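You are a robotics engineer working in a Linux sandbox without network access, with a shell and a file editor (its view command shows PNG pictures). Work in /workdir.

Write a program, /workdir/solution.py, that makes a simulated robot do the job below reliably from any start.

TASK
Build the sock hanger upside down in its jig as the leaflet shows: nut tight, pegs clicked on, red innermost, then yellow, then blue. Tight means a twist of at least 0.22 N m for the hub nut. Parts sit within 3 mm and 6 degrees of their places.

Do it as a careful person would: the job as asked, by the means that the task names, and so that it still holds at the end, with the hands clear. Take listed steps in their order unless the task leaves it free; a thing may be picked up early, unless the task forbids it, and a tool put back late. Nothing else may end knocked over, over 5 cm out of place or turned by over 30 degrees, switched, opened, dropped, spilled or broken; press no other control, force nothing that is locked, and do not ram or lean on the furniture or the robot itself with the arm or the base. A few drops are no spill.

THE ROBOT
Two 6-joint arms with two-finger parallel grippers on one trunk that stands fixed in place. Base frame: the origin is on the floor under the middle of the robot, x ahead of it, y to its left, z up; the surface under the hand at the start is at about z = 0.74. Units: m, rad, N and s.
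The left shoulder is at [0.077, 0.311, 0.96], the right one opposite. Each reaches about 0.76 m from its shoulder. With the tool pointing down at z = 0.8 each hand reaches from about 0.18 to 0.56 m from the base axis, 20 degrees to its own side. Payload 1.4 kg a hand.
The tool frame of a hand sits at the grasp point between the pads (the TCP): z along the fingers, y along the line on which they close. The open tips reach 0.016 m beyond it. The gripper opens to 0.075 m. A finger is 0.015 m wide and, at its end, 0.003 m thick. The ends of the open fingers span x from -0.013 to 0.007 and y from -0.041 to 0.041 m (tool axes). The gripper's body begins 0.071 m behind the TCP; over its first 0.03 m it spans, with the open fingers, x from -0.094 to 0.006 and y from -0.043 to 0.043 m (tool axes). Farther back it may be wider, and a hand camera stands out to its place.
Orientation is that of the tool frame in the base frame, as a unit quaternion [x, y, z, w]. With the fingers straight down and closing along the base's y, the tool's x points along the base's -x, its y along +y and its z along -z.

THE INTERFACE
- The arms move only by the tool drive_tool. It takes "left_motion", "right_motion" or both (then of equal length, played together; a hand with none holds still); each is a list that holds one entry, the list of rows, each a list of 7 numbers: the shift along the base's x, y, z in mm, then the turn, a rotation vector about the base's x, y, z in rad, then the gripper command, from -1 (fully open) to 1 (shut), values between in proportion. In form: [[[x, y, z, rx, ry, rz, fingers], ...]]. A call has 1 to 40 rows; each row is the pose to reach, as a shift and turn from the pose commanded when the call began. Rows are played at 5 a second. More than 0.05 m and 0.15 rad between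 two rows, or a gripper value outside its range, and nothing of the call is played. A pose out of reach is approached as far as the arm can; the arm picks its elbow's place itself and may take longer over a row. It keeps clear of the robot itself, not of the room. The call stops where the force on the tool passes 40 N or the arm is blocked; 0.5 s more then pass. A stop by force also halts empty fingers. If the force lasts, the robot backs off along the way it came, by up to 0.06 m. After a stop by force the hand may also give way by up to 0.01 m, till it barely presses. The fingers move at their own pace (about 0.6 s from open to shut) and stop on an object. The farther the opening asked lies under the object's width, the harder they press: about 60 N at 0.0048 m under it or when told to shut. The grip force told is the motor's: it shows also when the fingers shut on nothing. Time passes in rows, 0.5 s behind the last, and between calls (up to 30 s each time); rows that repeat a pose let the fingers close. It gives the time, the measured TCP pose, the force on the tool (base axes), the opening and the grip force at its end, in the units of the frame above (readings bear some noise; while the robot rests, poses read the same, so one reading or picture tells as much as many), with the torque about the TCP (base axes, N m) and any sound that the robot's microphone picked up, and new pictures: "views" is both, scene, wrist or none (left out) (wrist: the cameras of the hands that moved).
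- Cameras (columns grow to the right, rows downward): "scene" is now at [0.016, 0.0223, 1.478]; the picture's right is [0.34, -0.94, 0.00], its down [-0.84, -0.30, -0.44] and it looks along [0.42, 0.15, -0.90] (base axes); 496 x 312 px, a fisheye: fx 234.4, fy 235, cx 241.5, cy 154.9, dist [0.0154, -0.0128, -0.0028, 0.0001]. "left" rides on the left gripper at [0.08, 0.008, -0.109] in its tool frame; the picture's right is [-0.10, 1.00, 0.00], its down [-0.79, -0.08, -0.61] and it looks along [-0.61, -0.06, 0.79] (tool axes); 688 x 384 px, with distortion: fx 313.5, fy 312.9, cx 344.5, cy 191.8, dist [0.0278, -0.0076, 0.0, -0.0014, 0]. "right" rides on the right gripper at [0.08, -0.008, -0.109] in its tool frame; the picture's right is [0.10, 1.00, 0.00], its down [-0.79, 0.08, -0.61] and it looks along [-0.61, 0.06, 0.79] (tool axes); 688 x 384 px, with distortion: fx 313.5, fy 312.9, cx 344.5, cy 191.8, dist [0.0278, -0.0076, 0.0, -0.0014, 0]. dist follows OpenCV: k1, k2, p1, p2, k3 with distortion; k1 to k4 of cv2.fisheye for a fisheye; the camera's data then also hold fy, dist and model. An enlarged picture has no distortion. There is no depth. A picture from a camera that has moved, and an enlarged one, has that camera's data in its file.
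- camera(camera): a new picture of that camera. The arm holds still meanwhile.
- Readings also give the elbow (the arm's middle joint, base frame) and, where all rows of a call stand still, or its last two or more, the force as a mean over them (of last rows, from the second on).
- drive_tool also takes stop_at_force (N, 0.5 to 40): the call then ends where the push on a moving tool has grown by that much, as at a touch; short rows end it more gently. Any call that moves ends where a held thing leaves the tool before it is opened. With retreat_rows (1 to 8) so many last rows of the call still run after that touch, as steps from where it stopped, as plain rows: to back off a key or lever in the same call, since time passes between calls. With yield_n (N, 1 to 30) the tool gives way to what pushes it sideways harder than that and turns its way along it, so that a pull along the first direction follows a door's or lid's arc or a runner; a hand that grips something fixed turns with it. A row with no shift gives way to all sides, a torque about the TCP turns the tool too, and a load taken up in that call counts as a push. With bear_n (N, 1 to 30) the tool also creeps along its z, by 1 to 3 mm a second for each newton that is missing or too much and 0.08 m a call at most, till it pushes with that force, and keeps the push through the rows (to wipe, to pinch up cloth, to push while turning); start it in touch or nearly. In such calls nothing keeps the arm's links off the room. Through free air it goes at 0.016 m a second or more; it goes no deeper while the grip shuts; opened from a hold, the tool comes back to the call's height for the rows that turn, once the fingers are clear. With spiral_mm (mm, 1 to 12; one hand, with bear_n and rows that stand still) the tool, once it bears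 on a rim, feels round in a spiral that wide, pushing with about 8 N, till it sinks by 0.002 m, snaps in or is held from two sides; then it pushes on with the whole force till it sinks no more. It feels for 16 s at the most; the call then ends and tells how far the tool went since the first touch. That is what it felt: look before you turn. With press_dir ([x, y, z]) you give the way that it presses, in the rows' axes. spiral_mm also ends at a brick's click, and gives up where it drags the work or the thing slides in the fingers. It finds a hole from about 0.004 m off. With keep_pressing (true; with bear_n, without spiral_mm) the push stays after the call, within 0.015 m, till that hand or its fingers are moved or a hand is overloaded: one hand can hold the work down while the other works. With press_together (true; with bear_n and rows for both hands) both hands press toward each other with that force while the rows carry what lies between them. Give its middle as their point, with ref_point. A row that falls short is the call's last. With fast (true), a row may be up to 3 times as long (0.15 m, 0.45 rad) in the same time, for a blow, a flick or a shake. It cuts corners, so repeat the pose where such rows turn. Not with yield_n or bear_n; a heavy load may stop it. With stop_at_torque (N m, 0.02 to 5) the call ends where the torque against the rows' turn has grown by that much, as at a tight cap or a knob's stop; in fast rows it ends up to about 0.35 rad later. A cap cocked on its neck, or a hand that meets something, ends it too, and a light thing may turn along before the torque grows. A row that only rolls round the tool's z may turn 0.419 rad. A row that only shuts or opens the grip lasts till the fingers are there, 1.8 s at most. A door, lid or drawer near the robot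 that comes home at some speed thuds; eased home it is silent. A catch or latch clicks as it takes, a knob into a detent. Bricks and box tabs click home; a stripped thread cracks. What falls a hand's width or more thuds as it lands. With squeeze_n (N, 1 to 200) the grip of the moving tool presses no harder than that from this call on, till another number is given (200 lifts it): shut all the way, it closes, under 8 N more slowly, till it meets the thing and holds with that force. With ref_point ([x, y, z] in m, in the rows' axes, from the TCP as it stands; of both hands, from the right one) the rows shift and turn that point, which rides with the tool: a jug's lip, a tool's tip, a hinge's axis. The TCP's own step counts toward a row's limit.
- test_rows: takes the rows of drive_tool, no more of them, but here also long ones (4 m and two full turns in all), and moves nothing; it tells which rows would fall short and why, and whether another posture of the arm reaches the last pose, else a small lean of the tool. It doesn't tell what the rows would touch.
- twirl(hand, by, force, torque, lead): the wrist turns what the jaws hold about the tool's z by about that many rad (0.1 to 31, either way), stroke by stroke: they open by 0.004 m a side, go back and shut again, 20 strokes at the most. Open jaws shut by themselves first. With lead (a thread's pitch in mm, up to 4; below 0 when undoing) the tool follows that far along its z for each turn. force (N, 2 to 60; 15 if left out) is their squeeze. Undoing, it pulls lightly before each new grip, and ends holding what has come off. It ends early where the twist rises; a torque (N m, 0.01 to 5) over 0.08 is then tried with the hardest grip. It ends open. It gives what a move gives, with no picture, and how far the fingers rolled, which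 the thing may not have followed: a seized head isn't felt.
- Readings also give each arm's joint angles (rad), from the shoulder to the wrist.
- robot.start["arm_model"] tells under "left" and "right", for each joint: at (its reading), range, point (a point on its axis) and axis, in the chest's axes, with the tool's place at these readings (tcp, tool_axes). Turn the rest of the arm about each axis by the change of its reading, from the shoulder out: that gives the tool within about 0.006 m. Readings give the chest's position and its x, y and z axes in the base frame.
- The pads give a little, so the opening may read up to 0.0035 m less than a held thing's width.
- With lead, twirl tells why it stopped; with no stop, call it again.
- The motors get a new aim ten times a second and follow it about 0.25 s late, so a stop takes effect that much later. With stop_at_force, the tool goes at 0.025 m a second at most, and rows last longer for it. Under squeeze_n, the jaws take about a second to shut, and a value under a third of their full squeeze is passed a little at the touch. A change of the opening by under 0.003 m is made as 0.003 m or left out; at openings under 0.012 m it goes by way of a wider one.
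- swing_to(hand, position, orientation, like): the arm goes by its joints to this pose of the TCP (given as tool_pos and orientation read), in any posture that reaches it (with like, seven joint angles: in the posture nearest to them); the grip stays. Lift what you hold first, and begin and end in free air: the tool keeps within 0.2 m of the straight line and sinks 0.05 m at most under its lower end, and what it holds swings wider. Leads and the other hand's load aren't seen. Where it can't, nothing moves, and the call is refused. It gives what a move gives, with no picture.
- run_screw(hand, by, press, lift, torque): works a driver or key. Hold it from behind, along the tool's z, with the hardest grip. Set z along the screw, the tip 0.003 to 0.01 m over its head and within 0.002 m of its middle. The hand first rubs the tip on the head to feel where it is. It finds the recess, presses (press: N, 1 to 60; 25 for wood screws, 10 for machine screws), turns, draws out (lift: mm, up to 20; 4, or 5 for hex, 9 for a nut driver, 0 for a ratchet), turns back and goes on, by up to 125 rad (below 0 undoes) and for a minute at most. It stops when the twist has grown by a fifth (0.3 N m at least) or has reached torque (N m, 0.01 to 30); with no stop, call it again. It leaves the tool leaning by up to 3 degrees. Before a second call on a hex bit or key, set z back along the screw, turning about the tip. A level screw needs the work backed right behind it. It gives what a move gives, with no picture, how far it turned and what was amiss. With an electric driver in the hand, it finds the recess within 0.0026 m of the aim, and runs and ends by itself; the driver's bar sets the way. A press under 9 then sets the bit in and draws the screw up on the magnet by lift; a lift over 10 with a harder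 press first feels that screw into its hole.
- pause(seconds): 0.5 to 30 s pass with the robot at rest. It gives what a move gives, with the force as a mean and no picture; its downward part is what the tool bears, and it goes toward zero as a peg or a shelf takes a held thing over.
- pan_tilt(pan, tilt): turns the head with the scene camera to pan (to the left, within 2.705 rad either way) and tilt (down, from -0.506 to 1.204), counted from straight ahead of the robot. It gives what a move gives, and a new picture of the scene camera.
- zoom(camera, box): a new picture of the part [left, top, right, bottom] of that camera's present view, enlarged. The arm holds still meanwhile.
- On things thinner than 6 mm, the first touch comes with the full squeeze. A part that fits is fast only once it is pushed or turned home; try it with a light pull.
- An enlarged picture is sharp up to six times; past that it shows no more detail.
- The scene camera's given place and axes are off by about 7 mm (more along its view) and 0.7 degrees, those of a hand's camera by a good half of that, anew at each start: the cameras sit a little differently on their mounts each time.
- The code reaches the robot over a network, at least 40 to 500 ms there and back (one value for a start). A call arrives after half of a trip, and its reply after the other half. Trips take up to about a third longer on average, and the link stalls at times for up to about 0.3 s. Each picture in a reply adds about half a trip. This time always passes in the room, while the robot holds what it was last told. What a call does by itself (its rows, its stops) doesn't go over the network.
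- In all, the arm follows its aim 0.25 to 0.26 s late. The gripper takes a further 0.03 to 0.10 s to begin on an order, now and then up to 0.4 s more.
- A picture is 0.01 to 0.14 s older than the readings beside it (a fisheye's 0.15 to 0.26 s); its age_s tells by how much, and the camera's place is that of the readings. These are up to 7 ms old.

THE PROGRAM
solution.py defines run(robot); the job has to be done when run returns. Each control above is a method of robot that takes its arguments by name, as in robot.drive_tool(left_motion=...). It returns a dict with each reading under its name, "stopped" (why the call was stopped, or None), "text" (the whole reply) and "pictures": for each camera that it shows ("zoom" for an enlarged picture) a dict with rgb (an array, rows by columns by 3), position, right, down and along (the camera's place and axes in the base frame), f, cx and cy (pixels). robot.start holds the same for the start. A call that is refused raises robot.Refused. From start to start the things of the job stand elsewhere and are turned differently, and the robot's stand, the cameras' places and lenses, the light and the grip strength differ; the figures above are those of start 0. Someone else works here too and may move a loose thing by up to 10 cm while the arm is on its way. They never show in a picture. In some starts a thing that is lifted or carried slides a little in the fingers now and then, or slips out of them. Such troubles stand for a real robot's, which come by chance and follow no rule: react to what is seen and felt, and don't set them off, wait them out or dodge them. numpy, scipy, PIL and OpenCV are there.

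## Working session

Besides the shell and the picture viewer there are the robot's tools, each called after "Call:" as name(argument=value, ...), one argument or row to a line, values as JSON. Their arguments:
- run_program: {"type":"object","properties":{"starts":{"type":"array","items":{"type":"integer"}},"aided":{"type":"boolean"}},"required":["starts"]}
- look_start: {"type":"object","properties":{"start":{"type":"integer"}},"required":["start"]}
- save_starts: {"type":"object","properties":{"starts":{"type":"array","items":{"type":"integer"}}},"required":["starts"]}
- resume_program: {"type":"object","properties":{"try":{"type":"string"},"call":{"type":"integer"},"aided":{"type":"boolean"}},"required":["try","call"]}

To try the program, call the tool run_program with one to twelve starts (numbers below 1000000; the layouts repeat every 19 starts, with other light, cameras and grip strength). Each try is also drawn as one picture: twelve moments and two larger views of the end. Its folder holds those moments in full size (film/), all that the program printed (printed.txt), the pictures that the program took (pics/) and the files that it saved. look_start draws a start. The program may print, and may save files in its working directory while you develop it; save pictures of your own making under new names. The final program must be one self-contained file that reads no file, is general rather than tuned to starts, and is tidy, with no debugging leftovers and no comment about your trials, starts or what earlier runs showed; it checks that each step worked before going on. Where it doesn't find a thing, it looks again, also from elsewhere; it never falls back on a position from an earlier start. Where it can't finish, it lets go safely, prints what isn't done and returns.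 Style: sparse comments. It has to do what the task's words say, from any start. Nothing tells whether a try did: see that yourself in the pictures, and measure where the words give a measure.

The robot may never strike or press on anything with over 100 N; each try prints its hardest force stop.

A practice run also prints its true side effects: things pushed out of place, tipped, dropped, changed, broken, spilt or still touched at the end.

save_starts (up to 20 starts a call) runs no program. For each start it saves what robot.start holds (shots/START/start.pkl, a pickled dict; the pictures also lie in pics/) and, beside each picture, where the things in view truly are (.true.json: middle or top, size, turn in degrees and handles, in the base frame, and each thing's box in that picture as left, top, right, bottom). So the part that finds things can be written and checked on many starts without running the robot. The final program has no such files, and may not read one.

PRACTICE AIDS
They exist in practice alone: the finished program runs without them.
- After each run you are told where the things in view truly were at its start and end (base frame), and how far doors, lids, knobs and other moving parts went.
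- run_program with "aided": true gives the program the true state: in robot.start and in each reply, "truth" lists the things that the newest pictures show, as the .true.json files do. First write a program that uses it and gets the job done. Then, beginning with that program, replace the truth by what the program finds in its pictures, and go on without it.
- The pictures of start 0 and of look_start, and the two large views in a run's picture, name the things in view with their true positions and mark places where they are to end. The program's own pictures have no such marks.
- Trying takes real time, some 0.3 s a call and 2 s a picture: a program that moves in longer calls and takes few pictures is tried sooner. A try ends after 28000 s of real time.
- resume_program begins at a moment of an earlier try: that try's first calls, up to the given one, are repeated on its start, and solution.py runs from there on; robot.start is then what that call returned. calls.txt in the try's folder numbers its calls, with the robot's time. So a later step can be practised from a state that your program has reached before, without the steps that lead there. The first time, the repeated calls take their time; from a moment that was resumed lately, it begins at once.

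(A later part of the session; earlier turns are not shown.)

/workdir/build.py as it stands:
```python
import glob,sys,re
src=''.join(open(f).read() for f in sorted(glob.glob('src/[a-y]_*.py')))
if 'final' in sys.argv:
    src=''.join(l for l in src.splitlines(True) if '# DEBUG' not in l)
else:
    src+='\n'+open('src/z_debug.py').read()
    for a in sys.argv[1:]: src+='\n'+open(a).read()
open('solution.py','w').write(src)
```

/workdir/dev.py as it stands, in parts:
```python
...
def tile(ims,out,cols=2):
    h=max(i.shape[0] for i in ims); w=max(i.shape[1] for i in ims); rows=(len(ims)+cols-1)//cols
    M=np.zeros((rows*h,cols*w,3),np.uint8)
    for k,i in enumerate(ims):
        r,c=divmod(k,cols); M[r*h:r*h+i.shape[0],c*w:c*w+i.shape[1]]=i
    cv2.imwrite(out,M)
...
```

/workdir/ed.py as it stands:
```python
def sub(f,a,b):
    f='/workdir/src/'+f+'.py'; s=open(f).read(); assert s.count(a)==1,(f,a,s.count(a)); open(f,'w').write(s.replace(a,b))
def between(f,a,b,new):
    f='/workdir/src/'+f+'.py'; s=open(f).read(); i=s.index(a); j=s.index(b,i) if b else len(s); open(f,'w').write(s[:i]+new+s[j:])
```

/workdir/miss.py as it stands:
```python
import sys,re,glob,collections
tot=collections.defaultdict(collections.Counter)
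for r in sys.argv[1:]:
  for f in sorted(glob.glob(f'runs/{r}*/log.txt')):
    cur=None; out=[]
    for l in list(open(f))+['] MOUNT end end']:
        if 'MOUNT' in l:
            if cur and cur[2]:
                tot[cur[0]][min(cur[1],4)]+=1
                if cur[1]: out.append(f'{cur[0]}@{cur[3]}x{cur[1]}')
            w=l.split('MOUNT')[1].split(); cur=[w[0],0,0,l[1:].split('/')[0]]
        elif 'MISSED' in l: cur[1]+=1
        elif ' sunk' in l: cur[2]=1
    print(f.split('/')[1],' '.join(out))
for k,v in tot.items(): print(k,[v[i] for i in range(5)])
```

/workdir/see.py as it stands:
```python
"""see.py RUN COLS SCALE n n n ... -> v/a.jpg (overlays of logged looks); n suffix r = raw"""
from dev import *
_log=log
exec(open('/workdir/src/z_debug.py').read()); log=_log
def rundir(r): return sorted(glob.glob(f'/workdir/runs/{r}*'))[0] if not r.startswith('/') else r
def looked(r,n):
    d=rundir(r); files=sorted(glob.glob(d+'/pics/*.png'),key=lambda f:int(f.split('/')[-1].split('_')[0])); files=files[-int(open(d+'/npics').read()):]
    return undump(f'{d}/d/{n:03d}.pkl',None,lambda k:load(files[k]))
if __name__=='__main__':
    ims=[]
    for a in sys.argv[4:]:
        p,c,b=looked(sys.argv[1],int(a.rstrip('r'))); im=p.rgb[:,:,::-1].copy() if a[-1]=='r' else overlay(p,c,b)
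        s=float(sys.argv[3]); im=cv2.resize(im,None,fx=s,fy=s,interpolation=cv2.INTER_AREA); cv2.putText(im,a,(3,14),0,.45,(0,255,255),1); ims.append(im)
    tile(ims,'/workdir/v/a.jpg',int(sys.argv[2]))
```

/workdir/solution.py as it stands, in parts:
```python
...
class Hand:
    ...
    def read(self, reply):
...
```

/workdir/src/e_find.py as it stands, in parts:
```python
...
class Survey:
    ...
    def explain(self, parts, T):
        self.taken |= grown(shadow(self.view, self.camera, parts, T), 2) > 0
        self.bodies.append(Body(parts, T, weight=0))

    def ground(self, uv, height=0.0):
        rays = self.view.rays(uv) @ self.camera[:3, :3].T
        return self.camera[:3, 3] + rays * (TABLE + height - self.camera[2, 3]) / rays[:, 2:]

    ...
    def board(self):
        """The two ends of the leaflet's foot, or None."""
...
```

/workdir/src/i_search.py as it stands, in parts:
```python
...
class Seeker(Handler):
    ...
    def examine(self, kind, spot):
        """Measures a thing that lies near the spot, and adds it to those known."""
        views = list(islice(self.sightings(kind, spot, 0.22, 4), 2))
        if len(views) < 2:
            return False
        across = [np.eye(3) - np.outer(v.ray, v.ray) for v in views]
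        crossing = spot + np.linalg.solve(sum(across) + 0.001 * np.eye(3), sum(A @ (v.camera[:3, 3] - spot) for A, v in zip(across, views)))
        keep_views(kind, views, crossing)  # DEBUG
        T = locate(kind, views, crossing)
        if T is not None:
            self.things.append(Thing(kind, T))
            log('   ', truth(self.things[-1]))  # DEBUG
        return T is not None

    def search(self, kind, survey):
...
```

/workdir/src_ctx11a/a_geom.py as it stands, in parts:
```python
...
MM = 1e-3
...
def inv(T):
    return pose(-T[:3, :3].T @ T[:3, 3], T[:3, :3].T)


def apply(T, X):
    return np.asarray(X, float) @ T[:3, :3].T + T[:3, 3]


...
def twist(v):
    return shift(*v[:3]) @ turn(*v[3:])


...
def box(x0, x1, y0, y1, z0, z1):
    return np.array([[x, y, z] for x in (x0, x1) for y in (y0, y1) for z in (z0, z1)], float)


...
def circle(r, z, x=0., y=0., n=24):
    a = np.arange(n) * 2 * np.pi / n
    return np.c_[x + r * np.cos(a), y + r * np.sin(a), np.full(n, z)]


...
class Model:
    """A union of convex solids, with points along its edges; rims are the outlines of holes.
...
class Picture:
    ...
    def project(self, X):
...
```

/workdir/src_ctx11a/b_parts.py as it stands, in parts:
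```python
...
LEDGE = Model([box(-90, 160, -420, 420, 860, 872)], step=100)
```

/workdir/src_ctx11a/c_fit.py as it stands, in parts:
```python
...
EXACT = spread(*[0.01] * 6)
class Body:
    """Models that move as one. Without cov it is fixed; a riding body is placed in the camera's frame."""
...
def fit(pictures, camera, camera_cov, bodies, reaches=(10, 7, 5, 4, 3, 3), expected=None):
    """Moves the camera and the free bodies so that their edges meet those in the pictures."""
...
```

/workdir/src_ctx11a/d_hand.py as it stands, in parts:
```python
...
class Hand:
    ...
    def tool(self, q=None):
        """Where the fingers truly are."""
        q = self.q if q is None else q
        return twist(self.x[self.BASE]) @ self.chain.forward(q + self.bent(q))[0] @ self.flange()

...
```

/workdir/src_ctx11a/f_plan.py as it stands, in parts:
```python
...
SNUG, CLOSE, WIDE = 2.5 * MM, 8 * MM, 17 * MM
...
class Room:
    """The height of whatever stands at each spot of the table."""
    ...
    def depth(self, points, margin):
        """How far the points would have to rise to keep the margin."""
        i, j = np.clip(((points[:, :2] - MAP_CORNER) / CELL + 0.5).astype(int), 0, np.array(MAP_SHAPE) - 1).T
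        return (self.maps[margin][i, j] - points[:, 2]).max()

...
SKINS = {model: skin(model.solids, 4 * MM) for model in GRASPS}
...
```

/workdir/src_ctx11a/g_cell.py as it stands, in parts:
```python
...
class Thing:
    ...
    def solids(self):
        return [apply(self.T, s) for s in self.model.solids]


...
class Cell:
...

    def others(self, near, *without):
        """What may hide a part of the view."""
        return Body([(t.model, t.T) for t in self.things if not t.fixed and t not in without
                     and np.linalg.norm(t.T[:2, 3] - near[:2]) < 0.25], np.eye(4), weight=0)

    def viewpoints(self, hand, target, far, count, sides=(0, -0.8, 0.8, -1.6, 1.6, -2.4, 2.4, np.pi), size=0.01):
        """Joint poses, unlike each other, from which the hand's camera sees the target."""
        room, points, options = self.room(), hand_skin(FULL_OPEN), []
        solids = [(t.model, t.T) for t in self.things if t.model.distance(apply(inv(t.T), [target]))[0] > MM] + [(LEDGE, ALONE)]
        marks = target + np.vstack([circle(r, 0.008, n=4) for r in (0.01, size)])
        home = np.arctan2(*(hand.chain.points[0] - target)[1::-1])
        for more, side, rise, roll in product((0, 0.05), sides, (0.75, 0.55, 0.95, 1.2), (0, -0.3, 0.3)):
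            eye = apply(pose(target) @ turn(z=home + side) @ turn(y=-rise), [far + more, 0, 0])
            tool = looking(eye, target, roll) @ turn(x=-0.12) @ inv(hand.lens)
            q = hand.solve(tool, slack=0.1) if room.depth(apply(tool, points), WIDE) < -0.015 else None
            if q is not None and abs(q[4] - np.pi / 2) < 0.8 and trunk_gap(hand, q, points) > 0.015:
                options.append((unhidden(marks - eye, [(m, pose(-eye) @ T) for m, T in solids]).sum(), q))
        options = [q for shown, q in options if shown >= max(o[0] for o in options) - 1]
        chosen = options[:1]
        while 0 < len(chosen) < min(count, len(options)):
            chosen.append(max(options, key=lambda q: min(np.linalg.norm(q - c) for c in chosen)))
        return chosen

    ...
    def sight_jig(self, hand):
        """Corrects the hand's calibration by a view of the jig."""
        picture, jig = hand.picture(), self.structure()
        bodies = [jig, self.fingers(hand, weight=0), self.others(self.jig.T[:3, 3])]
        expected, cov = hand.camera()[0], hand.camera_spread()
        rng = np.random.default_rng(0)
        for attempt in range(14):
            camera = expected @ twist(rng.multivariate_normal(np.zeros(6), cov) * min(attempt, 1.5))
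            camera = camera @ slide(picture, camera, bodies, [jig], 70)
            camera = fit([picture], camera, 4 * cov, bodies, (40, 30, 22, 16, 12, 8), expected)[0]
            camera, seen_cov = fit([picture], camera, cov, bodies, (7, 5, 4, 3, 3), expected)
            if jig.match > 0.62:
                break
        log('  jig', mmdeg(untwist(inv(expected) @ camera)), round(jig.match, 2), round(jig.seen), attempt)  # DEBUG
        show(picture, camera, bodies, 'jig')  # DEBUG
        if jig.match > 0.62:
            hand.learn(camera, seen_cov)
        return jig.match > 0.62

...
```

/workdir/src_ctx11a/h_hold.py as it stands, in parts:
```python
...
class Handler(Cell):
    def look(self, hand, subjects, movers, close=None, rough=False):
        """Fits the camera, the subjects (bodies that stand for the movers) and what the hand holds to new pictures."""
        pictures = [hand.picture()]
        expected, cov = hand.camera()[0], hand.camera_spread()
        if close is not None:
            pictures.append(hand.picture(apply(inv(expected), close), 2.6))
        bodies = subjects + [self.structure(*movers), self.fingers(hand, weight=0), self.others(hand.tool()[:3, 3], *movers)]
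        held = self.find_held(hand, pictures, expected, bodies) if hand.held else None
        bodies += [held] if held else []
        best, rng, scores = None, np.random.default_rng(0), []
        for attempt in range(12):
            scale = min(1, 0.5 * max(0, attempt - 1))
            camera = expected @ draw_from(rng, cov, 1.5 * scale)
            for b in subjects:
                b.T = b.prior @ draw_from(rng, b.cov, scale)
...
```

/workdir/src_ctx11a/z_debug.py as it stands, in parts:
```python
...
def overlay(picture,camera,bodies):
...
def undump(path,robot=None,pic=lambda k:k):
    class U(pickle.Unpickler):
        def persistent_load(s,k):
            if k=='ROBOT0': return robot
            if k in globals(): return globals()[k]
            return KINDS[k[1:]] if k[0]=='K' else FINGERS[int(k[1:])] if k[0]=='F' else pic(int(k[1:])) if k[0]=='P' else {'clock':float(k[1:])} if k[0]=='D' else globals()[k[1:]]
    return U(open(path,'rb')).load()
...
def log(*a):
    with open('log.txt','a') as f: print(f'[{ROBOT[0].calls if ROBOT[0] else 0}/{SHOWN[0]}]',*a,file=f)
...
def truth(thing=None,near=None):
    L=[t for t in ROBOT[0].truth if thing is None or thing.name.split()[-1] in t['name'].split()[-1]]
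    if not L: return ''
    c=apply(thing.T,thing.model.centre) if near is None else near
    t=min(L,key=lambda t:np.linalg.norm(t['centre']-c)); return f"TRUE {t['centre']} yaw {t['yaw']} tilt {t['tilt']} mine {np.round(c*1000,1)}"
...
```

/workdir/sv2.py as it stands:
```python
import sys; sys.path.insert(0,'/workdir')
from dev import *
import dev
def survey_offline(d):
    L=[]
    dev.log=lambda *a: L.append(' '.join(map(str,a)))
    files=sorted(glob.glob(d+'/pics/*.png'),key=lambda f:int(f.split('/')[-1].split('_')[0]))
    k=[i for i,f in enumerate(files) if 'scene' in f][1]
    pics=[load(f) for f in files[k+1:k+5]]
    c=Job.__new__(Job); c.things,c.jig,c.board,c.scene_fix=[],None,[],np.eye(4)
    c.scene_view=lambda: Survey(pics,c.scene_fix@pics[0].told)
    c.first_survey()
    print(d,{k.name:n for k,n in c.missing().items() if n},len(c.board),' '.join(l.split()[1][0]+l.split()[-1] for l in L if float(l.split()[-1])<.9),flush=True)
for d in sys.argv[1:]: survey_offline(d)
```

```bash
cd /workdir && grep -E 'MOUNT arm|DETOUR|TROUBLE|LOCATED|sighting|found arm|confirm arm|gripped' runs/043_start113/log.txt | tr -s ' ' | cut -c1-140 | awk '/sighting/{n++; next} {if(n) print "   ("n" sightings)"; n=0; print}' | head -50
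```

```text
[17/0] found arm [ 322.5 -362.01] yaw 159 lean 0 score 1.12
[17/0] found arm [527.68 297.81] yaw -3 lean 0 score 1.12
[17/0] found arm [283.59 305.67] yaw -178 lean 0 score 1.10
[42/8] confirm arm 1.12 [ 0.25 -0.31 0. 0. 0.01 -0.01]
[42/8] confirm arm 1.12 [ 0.41 0.09 0. 0. -0. 0.03]
[42/8] confirm arm 1.10 [-0.23 0.05 0. -0. -0. 0.03]
   (28 sightings)
[167/64] LOCATED arm 0.78 [ 590.45 -261.97 769.03] up [ 0. 0.34 -0.94] rest False [0.78 0.73 0.72 0.72 0.72 0.71 0.71 0.7 ]
[176/67] gripped 7.0 [-1.87 0. 0.83 0. 0.13 0. ]
[207/76] gripped 62.0 [ 0.56 -0. 0.16 0. 0.2 -0. ]
[230/82] MOUNT arm right from [ 322.5 -362.01] to [ 304.02 -115.43] costs 0.1 0.2 at [-36.3 0. 20.89] tilt 8
[237/85] gripped 12.9 [ 0.83 0. -0.19 -0. -0.09 0. ]
[252/90] MOUNT arm left from [527.68 297.81] to [444.88 -3.54] costs 0.2 0.5 at [-39.7 0. 20.89] tilt 8
[262/93] gripped 12.9 [ 0.24 -0. -0.42 0. 0.53 0. ]
[289/98] MOUNT arm left from [283.59 305.67] to [318.55 10.61] costs 0.2 0.2 at [-36.3 0. 20.89] tilt 8
[296/101] gripped 12.9 [-0.11 -0. 0.17 0. -0.06 0. ]
[316/106] TROUBLE Lost the arm lies where it cannot be taken
[322/106] confirm arm 0.00 [-0.31 -2.15 -0.78 0.01 -0.08 0.23]
   (11 sightings)
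[370/128] LOCATED arm 0.24 [ 313.93 -189.82 860.96] up [ 0.79 0.46 -0.41] rest False [0.24 0.23 0.09 0.08 0.07 0.06 0.06 0.06]
   (16 sightings)
[450/160] LOCATED arm 0.77 [ 591.65 -262.45 767.2 ] up [-0. 0.34 -0.94] rest False [0.77 0.76 0.74 0.74 0.73 0.73 0.72 0.7 ]
[450/160] TROUBLE Lost the arm lies where it cannot be taken
   (8 sightings)
[490/176] LOCATED arm 1.04 [ 156.59 -380.54 752.53] up [-0. -0.03 1. ] rest True [1.04 0.92 0.91 0.89 0.89 0.83 0.83 0.81]
[490/176] DETOUR arm right 5.2 [ 295.7 -321.22 740. ] lean 0.0 54 at [77.17 0. 21.47] way [-0.38 0. -0.92] 2.1
[494/178] TROUBLE Lost the arm is not where it was
[500/178] confirm arm 0.00 [ 0. 0. 0. -0. 0. -0.]
   (8 sightings)
[534/194] LOCATED arm 1.05 [ 156.61 -380.55 752.37] up [-0. -0.03 1. ] rest True [1.05 1.05 0.94 0.88 0.88 0.88 0.87 0.84]
[534/194] DETOUR arm right 5.4 [ 308.83 -383.74 740. ] lean 0.0 56 at [77.17 0. 21.47] way [-0.38 0. -0.92] 2.1
[540/197] TROUBLE Lost the arm is not where it was
   (8 sightings)
[580/213] LOCATED arm 1.05 [ 156.55 -380.49 752.27] up [ 0. -0.03 1. ] rest True [1.05 1.05 1.03 0.9 0.84 0.83 0.83 0.83]
[580/213] DETOUR arm right 6.2 [ 479.09 -333.78 740. ] lean 0.0 56 at [-20. 7. 30.12] way [-0. -0.5 -0.87] 3.3
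[587/216] gripped 4.3 [-0.26 0. 0.6 -0. -0.34 0. ]
[597/218] MOUNT arm right from [ 479.09 -333.78] to [ 431.22 -130.56] costs 0.2 0.3 at [-36.3 0. 20.89] tilt 8
[606/221] gripped 12.9 [ 0.52 -0. 0.35 -0. 0.41 -0. ]
[639/229] gripped 30.0 [-0.77 0. 0.12 -0. 0.27 -0. ]
[771/250] gripped 13.7 [-1.2 0. 1.19 0. -0.14 -0. ]
[791/255] gripped 13.7 [-0.2 -0. -0.85 0. 0.01 0. ]
[815/260] gripped 13.7 [ 1.71 -0. 0.13 0. -0.02 0. ]
[844/267] gripped 13.299999999999999 [ 0.27 0. 1.59 -0. -0.06 -0. ]
[869/272] gripped 13.7 [2.02 0. 0.46 0. 0.16 0. ]
[889/277] gripped 13.299999999999999 [ 1.06 0. 1.6 -0. 0.18 -0. ]
[912/282] gripped 13.299999999999999 [ 0.38 -0. 0.53 -0. -0.06 0. ]
[931/287] gripped 13.7 [-0.31 -0. -0.16 0. -0.13 -0. ]
[950/292] gripped 13.7 [ 0.1 0. 0.3 -0. 0.1 0. ]
[970/297] gripped 13.7 [-0.56 0. -0.3 -0. -0.3 -0. ]
[994/302] gripped 13.7 [ 0.41 0. 0.61 0. -0.75 0. ]
```

```bash
cd /workdir && grep -E 'sighting' runs/043_start113/log.txt | tr -s ' ' | head -28 | sed 's/sighting arm//' | paste - - | cut -c1-120; sed -n '/^\[49[0-4]\//p' runs/043_start113/log.txt | grep -v CREPT | tr -s ' '| cut -c1-170; python3 see.py 043_start113 3 0.7 9 11 13 61 173 175 177 178 196
```

```text
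[47/10]  [ 116.52 -607.47 747.5 ] 0	[51/12]  [ 116.52 -607.47 747.5 ] 0
[56/14]  [ 116.52 -607.47 747.5 ] 0	[60/16]  [ 116.52 -607.47 747.5 ] 0
[64/18]  [ 170. -420. 740.] 3	[68/20]  [ 170. -420. 740.] 4
[72/22]  [ 152.62 -424.26 747.38] 2	[77/24]  [ 170. -140. 740.] 2
[81/26]  [ 170. -140. 740.] 1	[85/28]  [ 300.55 -156.73 747.17] 0
[90/30]  [ 300.55 -156.73 747.17] 1	[95/32]  [ 300.55 -156.73 747.17] 0
[99/34]  [ 300.55 -156.73 747.17] 0	[107/36]  [170. 140. 740.] 1
[111/38]  [208.57 83.69 747.2 ] 0	[115/40]  [208.57 83.69 747.2 ] 1
[119/42]  [208.57 83.69 747.2 ] 0	[123/44]  [208.57 83.69 747.2 ] 0
[127/46]  [170. 140. 740.] 0	[132/48]  [170. 420. 740.] 0
[136/50]  [170. 420. 740.] 1	[140/52]  [235.34 265.75 748.64] 0
[144/54]  [235.34 265.75 748.64] 0	[149/56]  [235.34 265.75 748.64] 0
[153/58]  [235.34 265.75 748.64] 0	[159/60]  [ 480. -420. 740.] 1
[163/62]  [ 606.26 -254.36 748.04] 3	[167/64]  [ 606.26 -254.36 748.04] 2
[490/174] look [0. 0. 0. 0. 0. 0.] 0.00/0 0
[490/176] sighting arm [ 158.56 -421.95 746.59] 3
[490/176] LOCATED arm 1.04 [ 156.59 -380.54 752.53] up [-0. -0.03 1. ] rest True [1.04 0.92 0.91 0.89 0.89 0.83 0.83 0.81]
[490/176] 
[490/176] DETOUR arm right 5.2 [ 295.7 -321.22 740. ] lean 0.0 54 at [77.17 0. 21.47] way [-0.38 0. -0.92] 2.1
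[492/176] look [-0.01 -0.02 0.03 0. -0. -0. ] 0.70/57 0.00/0 0 [ 0.92 -1.49 0.01 -0. -0. -0.01]
[494/177] look [-0.02 -0.13 0.02 0.04 -0. -0. ] 0.45/89 0.00/0 2 [-0.14 -0.31 0.01 -0.01 0. 0.04]
[494/178] TROUBLE Lost the arm is not where it was
[494/178] SAVED 494 call 494 sim 1111.7 real 1784 cpu 145
```

View /workdir/v/a.jpg

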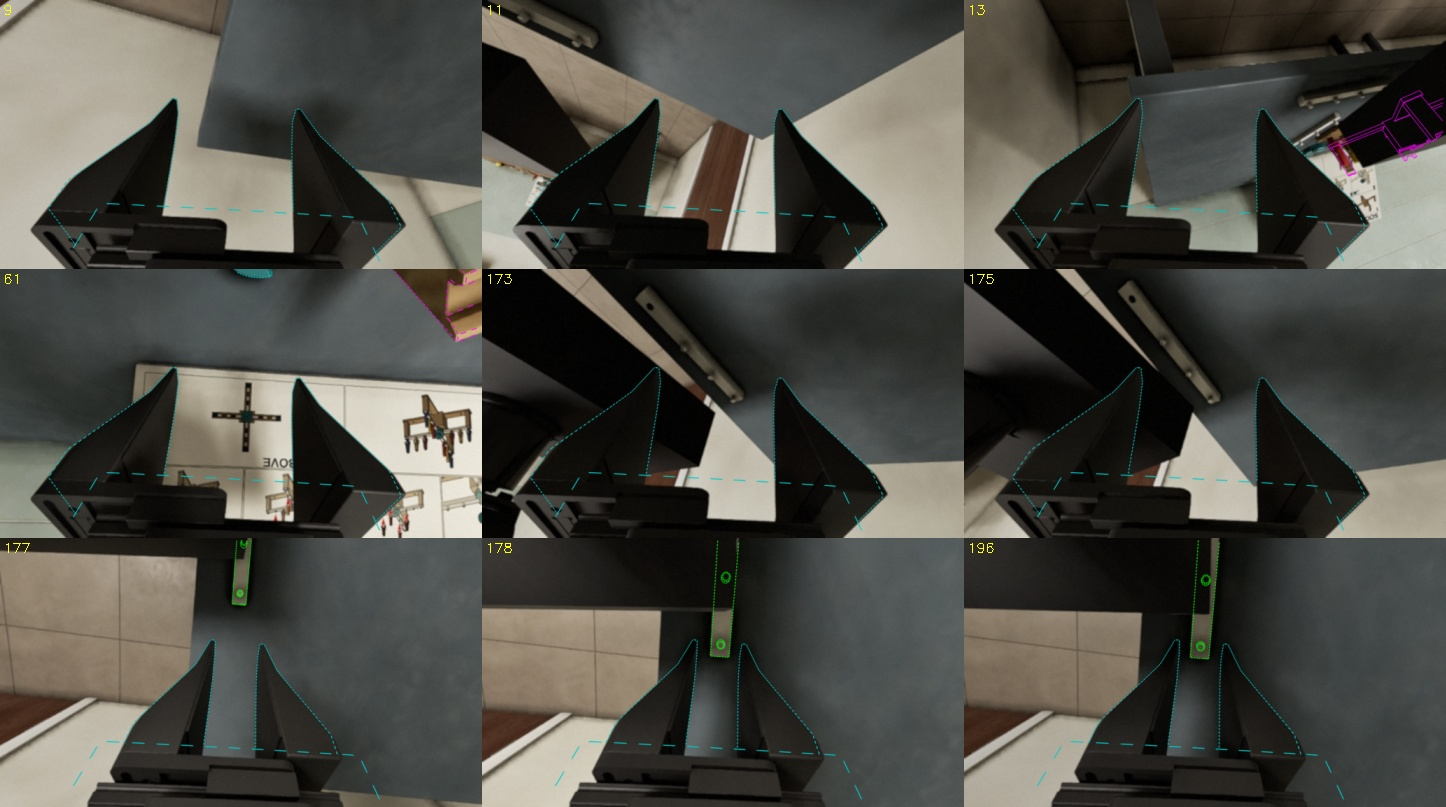

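```bash
cd /workdir && grep -n 'LEDGE' src/*.py | cut -c1-170; grep -h -A1 'LOCATED' runs/03[1-6]_start*/log.txt runs/043*/log.txt | grep LOCATED | tr -d '[]' | awk '$4>=0.55 && $13=="False" {printf "%s %s z%.0f; ", $3,$4,$7} $5>=0.55 && $4=="peg" && $14=="False" {printf "peg %s z%.0f; ", $5,$8}' | fold -w 200 | head -20; grep -n -A12 'def hides' src/a_geom.py
```

```text
src/b_parts.py:74:LEDGE = Model([box(-90, 160, -420, 420, 860, 872)], step=100)
src/e_find.py:133:        self.explain([(LEDGE, ALONE)], ALONE)
src/g_cell.py:136:        solids = [(t.model, t.T) for t in self.things if t.model.distance(apply(inv(t.T), [target]))[0] > MM] + [(LEDGE, ALONE)]
src/i_search.py:112:        found = self.patches(kind, survey.view, survey.camera, [(LEDGE, ALONE)], self.jig.T[:3, 3], 1)[1]
arm 0.55 z750; arm 1.07 z753; peg 1.05 z760; peg 1.03 z790; peg 0.97 z791; arm 0.56 z757; arm 1.03 z753; arm 0.62 z751; arm 0.98 z752; arm 0.78 z769; arm 0.77 z767; 161:    def hides(self, eye, X, grow=-0.15 * MM):
162-        """Whether the body lies between the eye and the points (all in its own frame)."""
163-        d0 = (self.planes[:, :3] @ eye + self.planes[:, 3] - grow).astype(np.float32)
164-        slope = (X - eye).astype(np.float32) @ self.planes[:, :3].T.astype(np.float32)
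165-        slope[slope == 0] = 1e-12
166-        t = -d0 / slope
167-        enter = np.maximum.reduceat(np.where(slope < 0, t, -np.inf), self.first, axis=1)
168-        leave = np.minimum.reduceat(np.where(slope > 0, t, np.inf), self.first, axis=1)
169-        return ((enter < leave) & (enter < 1) & (leave > 0)).any(1)
170-
171-    def outline(self, eye):
172-        """Indices of the edge points that may show from the eye."""
173-        a = np.einsum('ij,ij->i', eye - self.X, self.m) > 0
```

```bash
cd /workdir && cat > /tmp/e.py <<'E'
from ed import *
sub('b_parts','-420, 420, 860, 872)','-420, 420, 830, 872)')
sub('i_search','''        if T is not None:
            self.things.append(Thing(kind, T))
            log('   ', truth(self.things[-1]))  # DEBUG
        return T is not None
''','''        ground = Room([s for t in self.things for s in t.solids()])
        if T is None or ground.depth(apply(T, SKINS[kind.model]), SNUG) < -5 * MM:
            return False
        self.things.append(Thing(kind, T))
        log('   ', truth(self.things[-1]))  # DEBUG
        return True
''')
sub('i_search','"""Measures a thing that lies near the spot, and adds it to those known."""','"""Measures a thing near the spot and, if it rests on something, adds it to those known."""')
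between('g_cell','    def others(self','    def viewpoints(','''    def others(self, hand, near, *without):
        """What may hide a part of the view."""
        loose = [t for t in self.things if not t.fixed and t not in without and np.linalg.norm(t.T[:2, 3] - near[:2]) < 0.25]
        return Body([(t.model, t.T) for t in loose] + [(LEDGE, twist(hand.x[hand.BASE]))], np.eye(4), weight=0)

''')
sub('g_cell','self.others(self.jig.T[:3, 3])','self.others(hand, self.jig.T[:3, 3])')
sub('h_hold','self.others(hand.tool()[:3, 3], *movers)','self.others(hand, hand.tool()[:3, 3], *movers)')
E
python3 - < /tmp/e.py; grep -n 'others(' src/*.py | cut -c1-140; sed -n '/^def unhidden/,/^def project_edges/p' src/c_fit.py; python3 build.py
cat > /tmp/t.py <<'E'
import sys; sys.path.insert(0,'/workdir')
from see import *
j=undump('/workdir/runs/043_start113/state_494.pkl'); h=j.hands[1]; print(h.x[h.BASE]*1000)
ims=[]
for n in (177,178,196,197,13,173):
    p,c,b=looked('043_start113',n)
    b.append(Body(LEDGE,twist(h.x[h.BASE]),weight=0))
    fit([p],c,EXACT,b,(4,3)); print(n,b[0].match,b[0].seen)
    im=overlay(p,c,b)
    X=apply(inv(c)@twist(h.x[h.BASE]),np.array([[x,y,z] for z in(.83,.872) for x,y in [(.16,y) for y in np.arange(-.42,0,.005)]+[(x,-.42) for x in np.arange(0,.16,.005)]]))
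    for u in p.project(X[(X[:,2]>.01)&(np.abs(X[:,:2]).max(1)<1.3*X[:,2])]): cv2.circle(im,tuple(u.astype(int)),2,(0,0,255),-1)
    ims.append(cv2.resize(im,None,fx=.65,fy=.65))
tile(ims,'/workdir/v/a.jpg',3)
E
python3 /tmp/t.py
```

```text
src/g_cell.py:128:    def others(self, hand, near, *without):
src/g_cell.py:176:        bodies = [jig, self.fingers(hand, weight=0), self.others(hand, self.jig.T[:3, 3])]
src/h_hold.py:32:        bodies = subjects + [self.structure(*movers), self.fingers(hand, weight=0), self.others(hand, hand.tool()[:3, 3], *
def unhidden(X, hiders):
    """Which points (camera frame) no model hides."""
    free = np.ones(len(X), bool)
    ray, far = unit(X), np.linalg.norm(X, axis=1)
    for model, T in hiders:
        c = apply(T, model.centre)
        near = free & (np.linalg.norm(np.cross(ray, c), axis=1) < model.radius) & (far > ray @ c - model.radius)
        if near.any():
            back = inv(T)
            free[near] = ~model.hides(back[:3, 3], apply(back, X[near]))
    return free


def placed(bodies, camera):
    return [(m, b.in_camera(camera) @ T) for b in bodies for m, T in b.parts]


def edge_points(picture, camera, bodies):
    """For each body the edge points in view: place and tangent in its own frame, and length."""
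    hiders, found = placed(bodies, camera), []
    for b in bodies:
        rows = [np.zeros((0, 7))]
        for m, T in b.parts if b.weight else ():
            M = b.in_camera(camera) @ T
            i = m.outline(inv(M)[:3, 3])
            X = apply(M, m.X[i])
            i = i[(X[:, 2] > 0.03) & picture.holds(picture.project(X), 3)]
            i = i[unhidden(apply(M, m.X[i]), hiders)]
            rows.append(np.c_[apply(T, m.X[i]), m.tangent[i] @ T[:3, :3].T, m.length[i]])
        found.append(np.vstack(rows))
    return found


def project_edges(picture, M, rows):
[ 18.21   0.07  -5.56  -6.51 -13.07   8.43]
177 0.696204400111578 56.84636180930957
178 0.45729910040741456 78.03812979755612
196 0.5417545487991804 76.7370725850734
197 0.43814191640997535 101.14098826175594
13 0.2814151441891696 106.00965917343217
173 0.0 0.0
```

View /workdir/v/a.jpg

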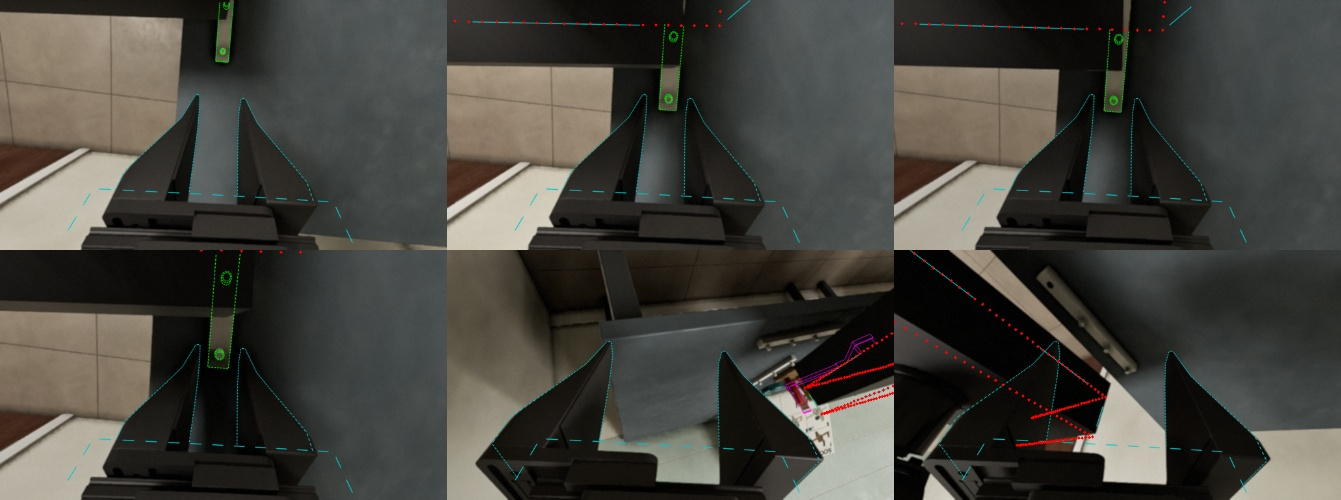

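```bash
cd /workdir && cat > /tmp/e.py <<'E'
from ed import *
sub('b_parts','''LEDGE = Model([box(-90, 160, -420, 420, 830, 872)], step=100)''','''# The plate that carries the arms, as it blocks the view of the head and of the hands.
LEDGE = Model([box(-90, 160, -420, 420, 860, 872)], step=100)
PLATE = Model([box(-90, 155, -450, 450, 795, 857)], step=100)''')
sub('g_cell','[(LEDGE, twist(hand.x[hand.BASE]))]','[(PLATE, twist(hand.x[hand.BASE]))]')
E
python3 - < /tmp/e.py; python3 build.py; sed -i 's/Body(LEDGE/Body(PLATE/' /tmp/t.py; python3 /tmp/t.py; for s in 95 98; do grep -E 'MOUNT arm|MOUNT blue|DETOUR|ASIDE|TROUBLE|slid|MISSED' runs/043_start$s/log.txt | tr -s ' ' | cut -c1-110; done; python3 miss.py 043 | tail -15
```

```text
[ 18.21   0.07  -5.56  -6.51 -13.07   8.43]
177 0.7861122379139186 29.0773214798046
178 0.0 0.0
196 0.0 0.0
197 0.0 0.0
13 0.33745058013271284 25.73255557563495
173 0.0 0.0
[92/28] MOUNT arm right from [ 472.09 -605.92] to [536.85 -15.05] costs 0.4 0.2 at [-42.97 0. 20.01] tilt 23
[120/36] MOUNT arm right from [ 445.16 -463.51] to [409.45 -21.55] costs 0.2 0.3 at [-38. 0. 21.] tilt 0
[145/44] MOUNT arm left from [416.25 375.45] to [ 543.87 -141.34] costs 0.8 0.9 at [-45.91 0. 18.31] tilt 38
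[175/51] TROUBLE Trouble the arm has slid too far in the fingers
[175/51] ASIDE arm 1.5954741216348372 [[0. 0. 1. ]
[190/53] MOUNT arm right from [313.71 335.46] to [ 543.76 -141.31] costs 1.3 0.4 at [-45.91 0. 18.31] tilt 38
[222/61] DETOUR arm left 2.2 [ 297.27 -201.86 740. ] lean 0.0 202 at [-42.97 0. 20.01] way [ 0.38 0. -0.92] 0.
[243/66] MOUNT arm right from [ 297.27 -201.86] to [ 417.08 -148.91] costs 0.2 0.2 at [-36.3 0. 20.89] tilt 8
[614/140] MOUNT blue peg right from [ 516.14 -282.12] to [ 597.6 -188.52] costs 1.0 0.4 at [-0. 4.87 61.35] ti
[636/145] MOUNT blue peg right from [ 561.2 -285.95] to [ 371.79 -201.85] costs 0.6 0.1 at [-3.06 0. 63.39] ti
[658/150] MOUNT blue peg left from [459.62 183.37] to [585.3 36.51] costs 0.9 0.6 at [-0. 4.87 61.35] tilt 38
[672/155] TROUBLE Trouble the blue peg has slid too far in the fingers
[672/155] ASIDE blue peg 0.6515395982864736 [[0. 0. 1. ]
[687/157] MOUNT blue peg left from [552.01 310.65] to [585.12 37.1 ] costs 0.9 0.4 at [-0. 5.66 60.66] tilt 45
[721/165] MOUNT blue peg left from [414.42 181.31] to [357.95 23.7 ] costs 0.6 0.2 at [-3.06 0. 63.39] tilt 23
[99/26] MOUNT arm right from [ 506.78 -445.98] to [521.64 -59.2 ] costs 1.7 1.7 at [10.81 0. 17.19] tilt 45
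[113/32] TROUBLE Trouble the arm has slid too far in the fingers
[113/32] ASIDE arm 1.9904614929935036 [[ 0. 0. 1. ]
[127/34] MOUNT arm right from [ 383.77 -353.71] to [521.49 -59.07] costs 2.2 1.6 at [35.81 0. 17.19] tilt 45
[132/36] TROUBLE Lost the arm is not where it was
[148/40] MOUNT arm right from [ 332.4 -353.8] to [521.49 -59.07] costs 2.5 1.8 at [10.81 0. 17.19] tilt 45
[184/48] TROUBLE Trouble the arm has slid too far in the fingers
[184/48] ASIDE arm 1.4018478819157891 [[-0.01 0.08 1. ]
[199/50] MOUNT arm right from [ 277.51 -276.18] to [394.09 -50.08] costs 0.4 0.4 at [-36.3 0. 20.89] tilt 8
[211/53] slid? 1 0.64 0.51
[214/54] slid? 1 0.65 0.59
[251/62] MOUNT arm right from [ 524.67 -454.94] to [531.53 66.01] costs 0.5 0.2 at [-44.5 0. 19.26] tilt 30
[285/72] MOUNT arm left from [567.65 471.79] to [403.55 78.06] costs 0.4 0.1 at [-33.03 0. 20.01] tilt 23
[313/82] MOUNT arm left from [498.03 354.46] to [521.78 -58.02] costs 0.3 0.2 at [-42.97 0. 20.01] tilt 23
[352/93] slid? 1 0.82 0.41
[542/133] slid? 8 0.75 0.28
[666/160] MOUNT blue peg left from [534.68 211.16] to [585.4 112.8] costs 0.7 0.4 at [-0. 4. 61.93] tilt 30
[694/165] MOUNT blue peg left from [489.47 207.41] to [360.35 128.76] costs 0.2 0.4 at [-0. 1.04 62.93] tilt 8
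[720/170] MOUNT blue peg right from [ 467.55 -213.25] to [ 569.64 -113.14] costs 0.7 0.4 at [-0. 4. 61.93] til
[741/175] MOUNT blue peg right from [ 512.61 -218.18] to [342.75 -96.49] costs 0.6 0.1 at [-3.06 0. 63.39] til
043_start110 arm@97x1 red@502x1
043_start112 
043_start113 
043_start95 
043_start96 
043_start97 
043_start98 
043_start99 
hook [12, 0, 0, 0, 0]
hub [12, 0, 0, 0, 0]
arm [45, 2, 0, 0, 0]
nut [11, 0, 0, 0, 0]
red [43, 1, 0, 0, 0]
yellow [44, 0, 0, 0, 0]
blue [44, 0, 0, 0, 0]
```

```bash
cd /workdir && sed -i 's/box(-90, 155, -450, 450, 795, 857)/box(-90, 155, -434, 434, 795, 857)/' src/b_parts.py; python3 build.py; python3 /tmp/t.py; python3 mont.py v/a.jpg 4 0.6 runs/043_start*/end.jpg
```

```text
[ 18.21   0.07  -5.56  -6.51 -13.07   8.43]
177 0.8097414767084349 39.05580393359353
178 0.6768454239393934 41.77607365488701
196 0.6705999506338717 41.21463028958162
197 0.7326104356767656 50.79695378858638
13 0.3655865992520574 46.30559049043326
173 0.0 0.0
```

View /workdir/v/a.jpg

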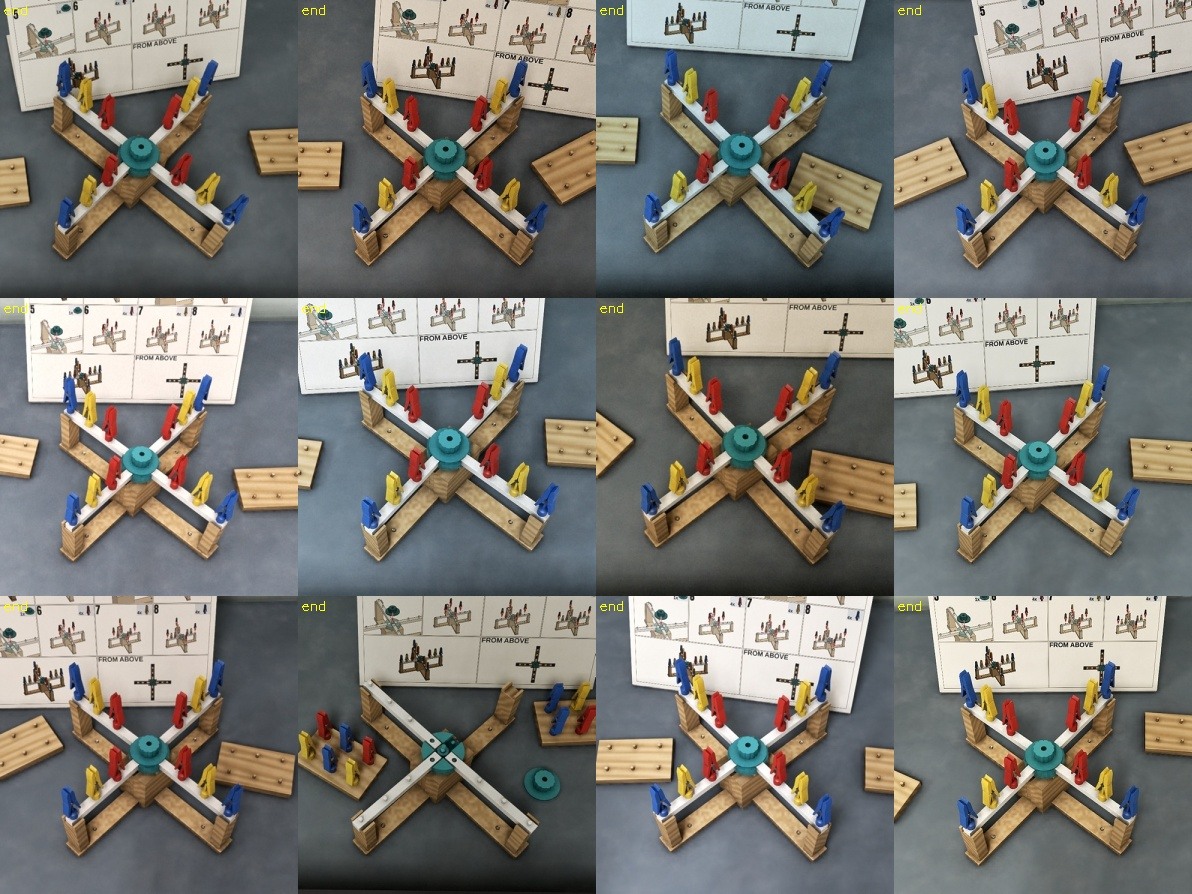

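```bash
cd /workdir
ls -d runs/0[2-4]?_start* | while read d; do [ -e $d/pics/000_scene.png ] && echo $d; done > /tmp/dirs; wc -l < /tmp/dirs; (timeout 570 python3 sv2.py $(sed -n '1~2p' /tmp/dirs | tac) > /tmp/f1.txt 2>&1 &  timeout 570 python3 sv2.py $(sed -n '2~2p' /tmp/dirs | tac) > /tmp/f2.txt 2>&1; wait); cat /tmp/f1.txt /tmp/f2.txt > /tmp/f.txt; wc -l < /tmp/f.txt; grep -E -v '\{\} 1' /tmp/f.txt | sort | cut -c1-100; grep -E '[a-z]0\.[5-6]' /tmp/f.txt | cut -c1-100
```

```text
89
88
                           ~~~~~~~~~~~~~~^^^
                           ~~~~~~~~~~~~~~^^^
      ~~~~~~~~~~~~~~~~~~~~~~~~~~~~~~~~~~~~~~~~~~~~~~~^^^
      ~~~~~~~~~~~~~~~~~~~~~~~~~~~~~~~~~~~~~~~~~~~~~~~^^^
    for d in sys.argv[1:]: survey_offline(d)
    for d in sys.argv[1:]: survey_offline(d)
    k=[i for i,f in enumerate(files) if 'scene' in f][1]
    k=[i for i,f in enumerate(files) if 'scene' in f][1]
  File "/workdir/sv2.py", line 14, in <module>
  File "/workdir/sv2.py", line 14, in <module>
  File "/workdir/sv2.py", line 8, in survey_offline
  File "/workdir/sv2.py", line 8, in survey_offline
IndexError: list index out of range
IndexError: list index out of range
Traceback (most recent call last):
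Traceback (most recent call last):
runs/030_start18 {'arm': 1} 1 
runs/031_start56 {'arm': 1} 1 
runs/033_start18 {'arm': 1} 1 
runs/036_start75 {'arm': 1} 1 
runs/036_start94 {'arm': 1} 1 
runs/043_start113 {'arm': 1} 1 j0.80
```

```bash
cd /workdir && cat build.py; python3 build.py final; wc solution.py; head -30 solution.py; grep -n -E '^\s*pass$|DEBUG|log\(|print\(|open\(|truth|trial|start [0-9]' solution.py | cut -c1-140; python3 - <<'E'
import ast,re,collections
src=open('/workdir/solution.py').read(); t=ast.parse(src)
words=collections.Counter(re.findall(r'[A-Za-z_]\w*',src))
for n in ast.walk(t):
    if isinstance(n,(ast.FunctionDef,ast.ClassDef)) and words[n.name]<2: print('unused def',n.name)
    if isinstance(n,(ast.Import,ast.ImportFrom)):
        for a in n.names:
            if words[a.asname or a.name]<2: print('unused import',a.name)
    if isinstance(n,ast.FunctionDef):
        st={x.id for x in ast.walk(n) if isinstance(x,ast.Name) and isinstance(x.ctx,ast.Store)}|{a.arg for a in n.args.args}
        ld={x.id for x in ast.walk(n) if isinstance(x,ast.Name) and isinstance(x.ctx,ast.Load)}
        u=st-ld-{'_','self'}
        if u: print('unused local',n.name,u)
sa={x.attr for x in ast.walk(t) if isinstance(x,ast.Attribute) and isinstance(x.ctx,ast.Store)}
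la={x.attr for x in ast.walk(t) if isinstance(x,ast.Attribute) and isinstance(x.ctx,ast.Load)}
print('unused attrs',sa-la)
g={x.id for n in t.body if isinstance(n,ast.Assign) for x in ast.walk(n) if isinstance(x,ast.Name) and isinstance(x.ctx,ast.Store)}
print('unused globals',[x for x in g if words[x]<2])
import builtins
allst={x.id for x in ast.walk(t) if isinstance(x,ast.Name) and isinstance(x.ctx,ast.Store)}|{n.name for n in ast.walk(t) if isinstance(n,(ast.FunctionDef,ast.ClassDef,ast.ExceptHandler))}|{a.arg for a in ast.walk(t) if isinstance(a,ast.arg)}|{a.asname or a.name for a in ast.walk(t) if isinstance(a,ast.alias)}
print('undefined',{x.id for x in ast.walk(t) if isinstance(x,ast.Name)}-allst-set(dir(builtins)))
print('long lines',sum(len(l)>140 for l in src.split('\n')),max(map(len,src.split('\n'))))
E
```

```text
import glob,sys,re
src=''.join(open(f).read() for f in sorted(glob.glob('src/[a-y]_*.py')))
if 'final' in sys.argv:
    src=''.join(l for l in src.splitlines(True) if '# DEBUG' not in l)
else:
    src+='\n'+open('src/z_debug.py').read()
    for a in sys.argv[1:]: src+='\n'+open(a).read()
open('solution.py','w').write(src)
  2487  16149 126382 solution.py
from collections import Counter, namedtuple
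from functools import partial
from itertools import combinations, islice, product

import cv2
import numpy as np
from scipy.linalg import block_diag
from scipy.optimize import linear_sum_assignment
from scipy.spatial import ConvexHull
from scipy.spatial.transform import Rotation

MM = 1e-3
DEG = np.pi / 180
UP = np.array([0., 0., 1.])


# ---------------------------------------------------------------- poses

def unit(v):
    v = np.asarray(v, float)
    return v / np.maximum(np.linalg.norm(v, axis=-1, keepdims=True), 1e-12)


def pose(p=(0, 0, 0), R=None):
    T = np.eye(4)
    T[:3, 3] = p
    if R is not None:
        T[:3, :3] = R
    return T

196:        self.tone = np.log(self.soft + 25)
494:    pass
706:            pass
896:    tone = np.log(picture.soft + 8)
1823:    score, _, T, lying = max(found, key=lambda f: f[0] + 0.15 * np.log(1 + f[1]) + 0.08 * (f[3] is not None))
2474:                print(f'While clearing the hands: {trouble}.')
2483:        print('The sock hanger is built.')
2486:        print(f'Stopped because {trouble}. Not fitted: {", ".join(left)}.')
unused def run
unused local seeds {'count'}
unused local find_held {'bodies'}
unused attrs {'ends'}
unused globals []
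undefined set()
long lines 2 145
```

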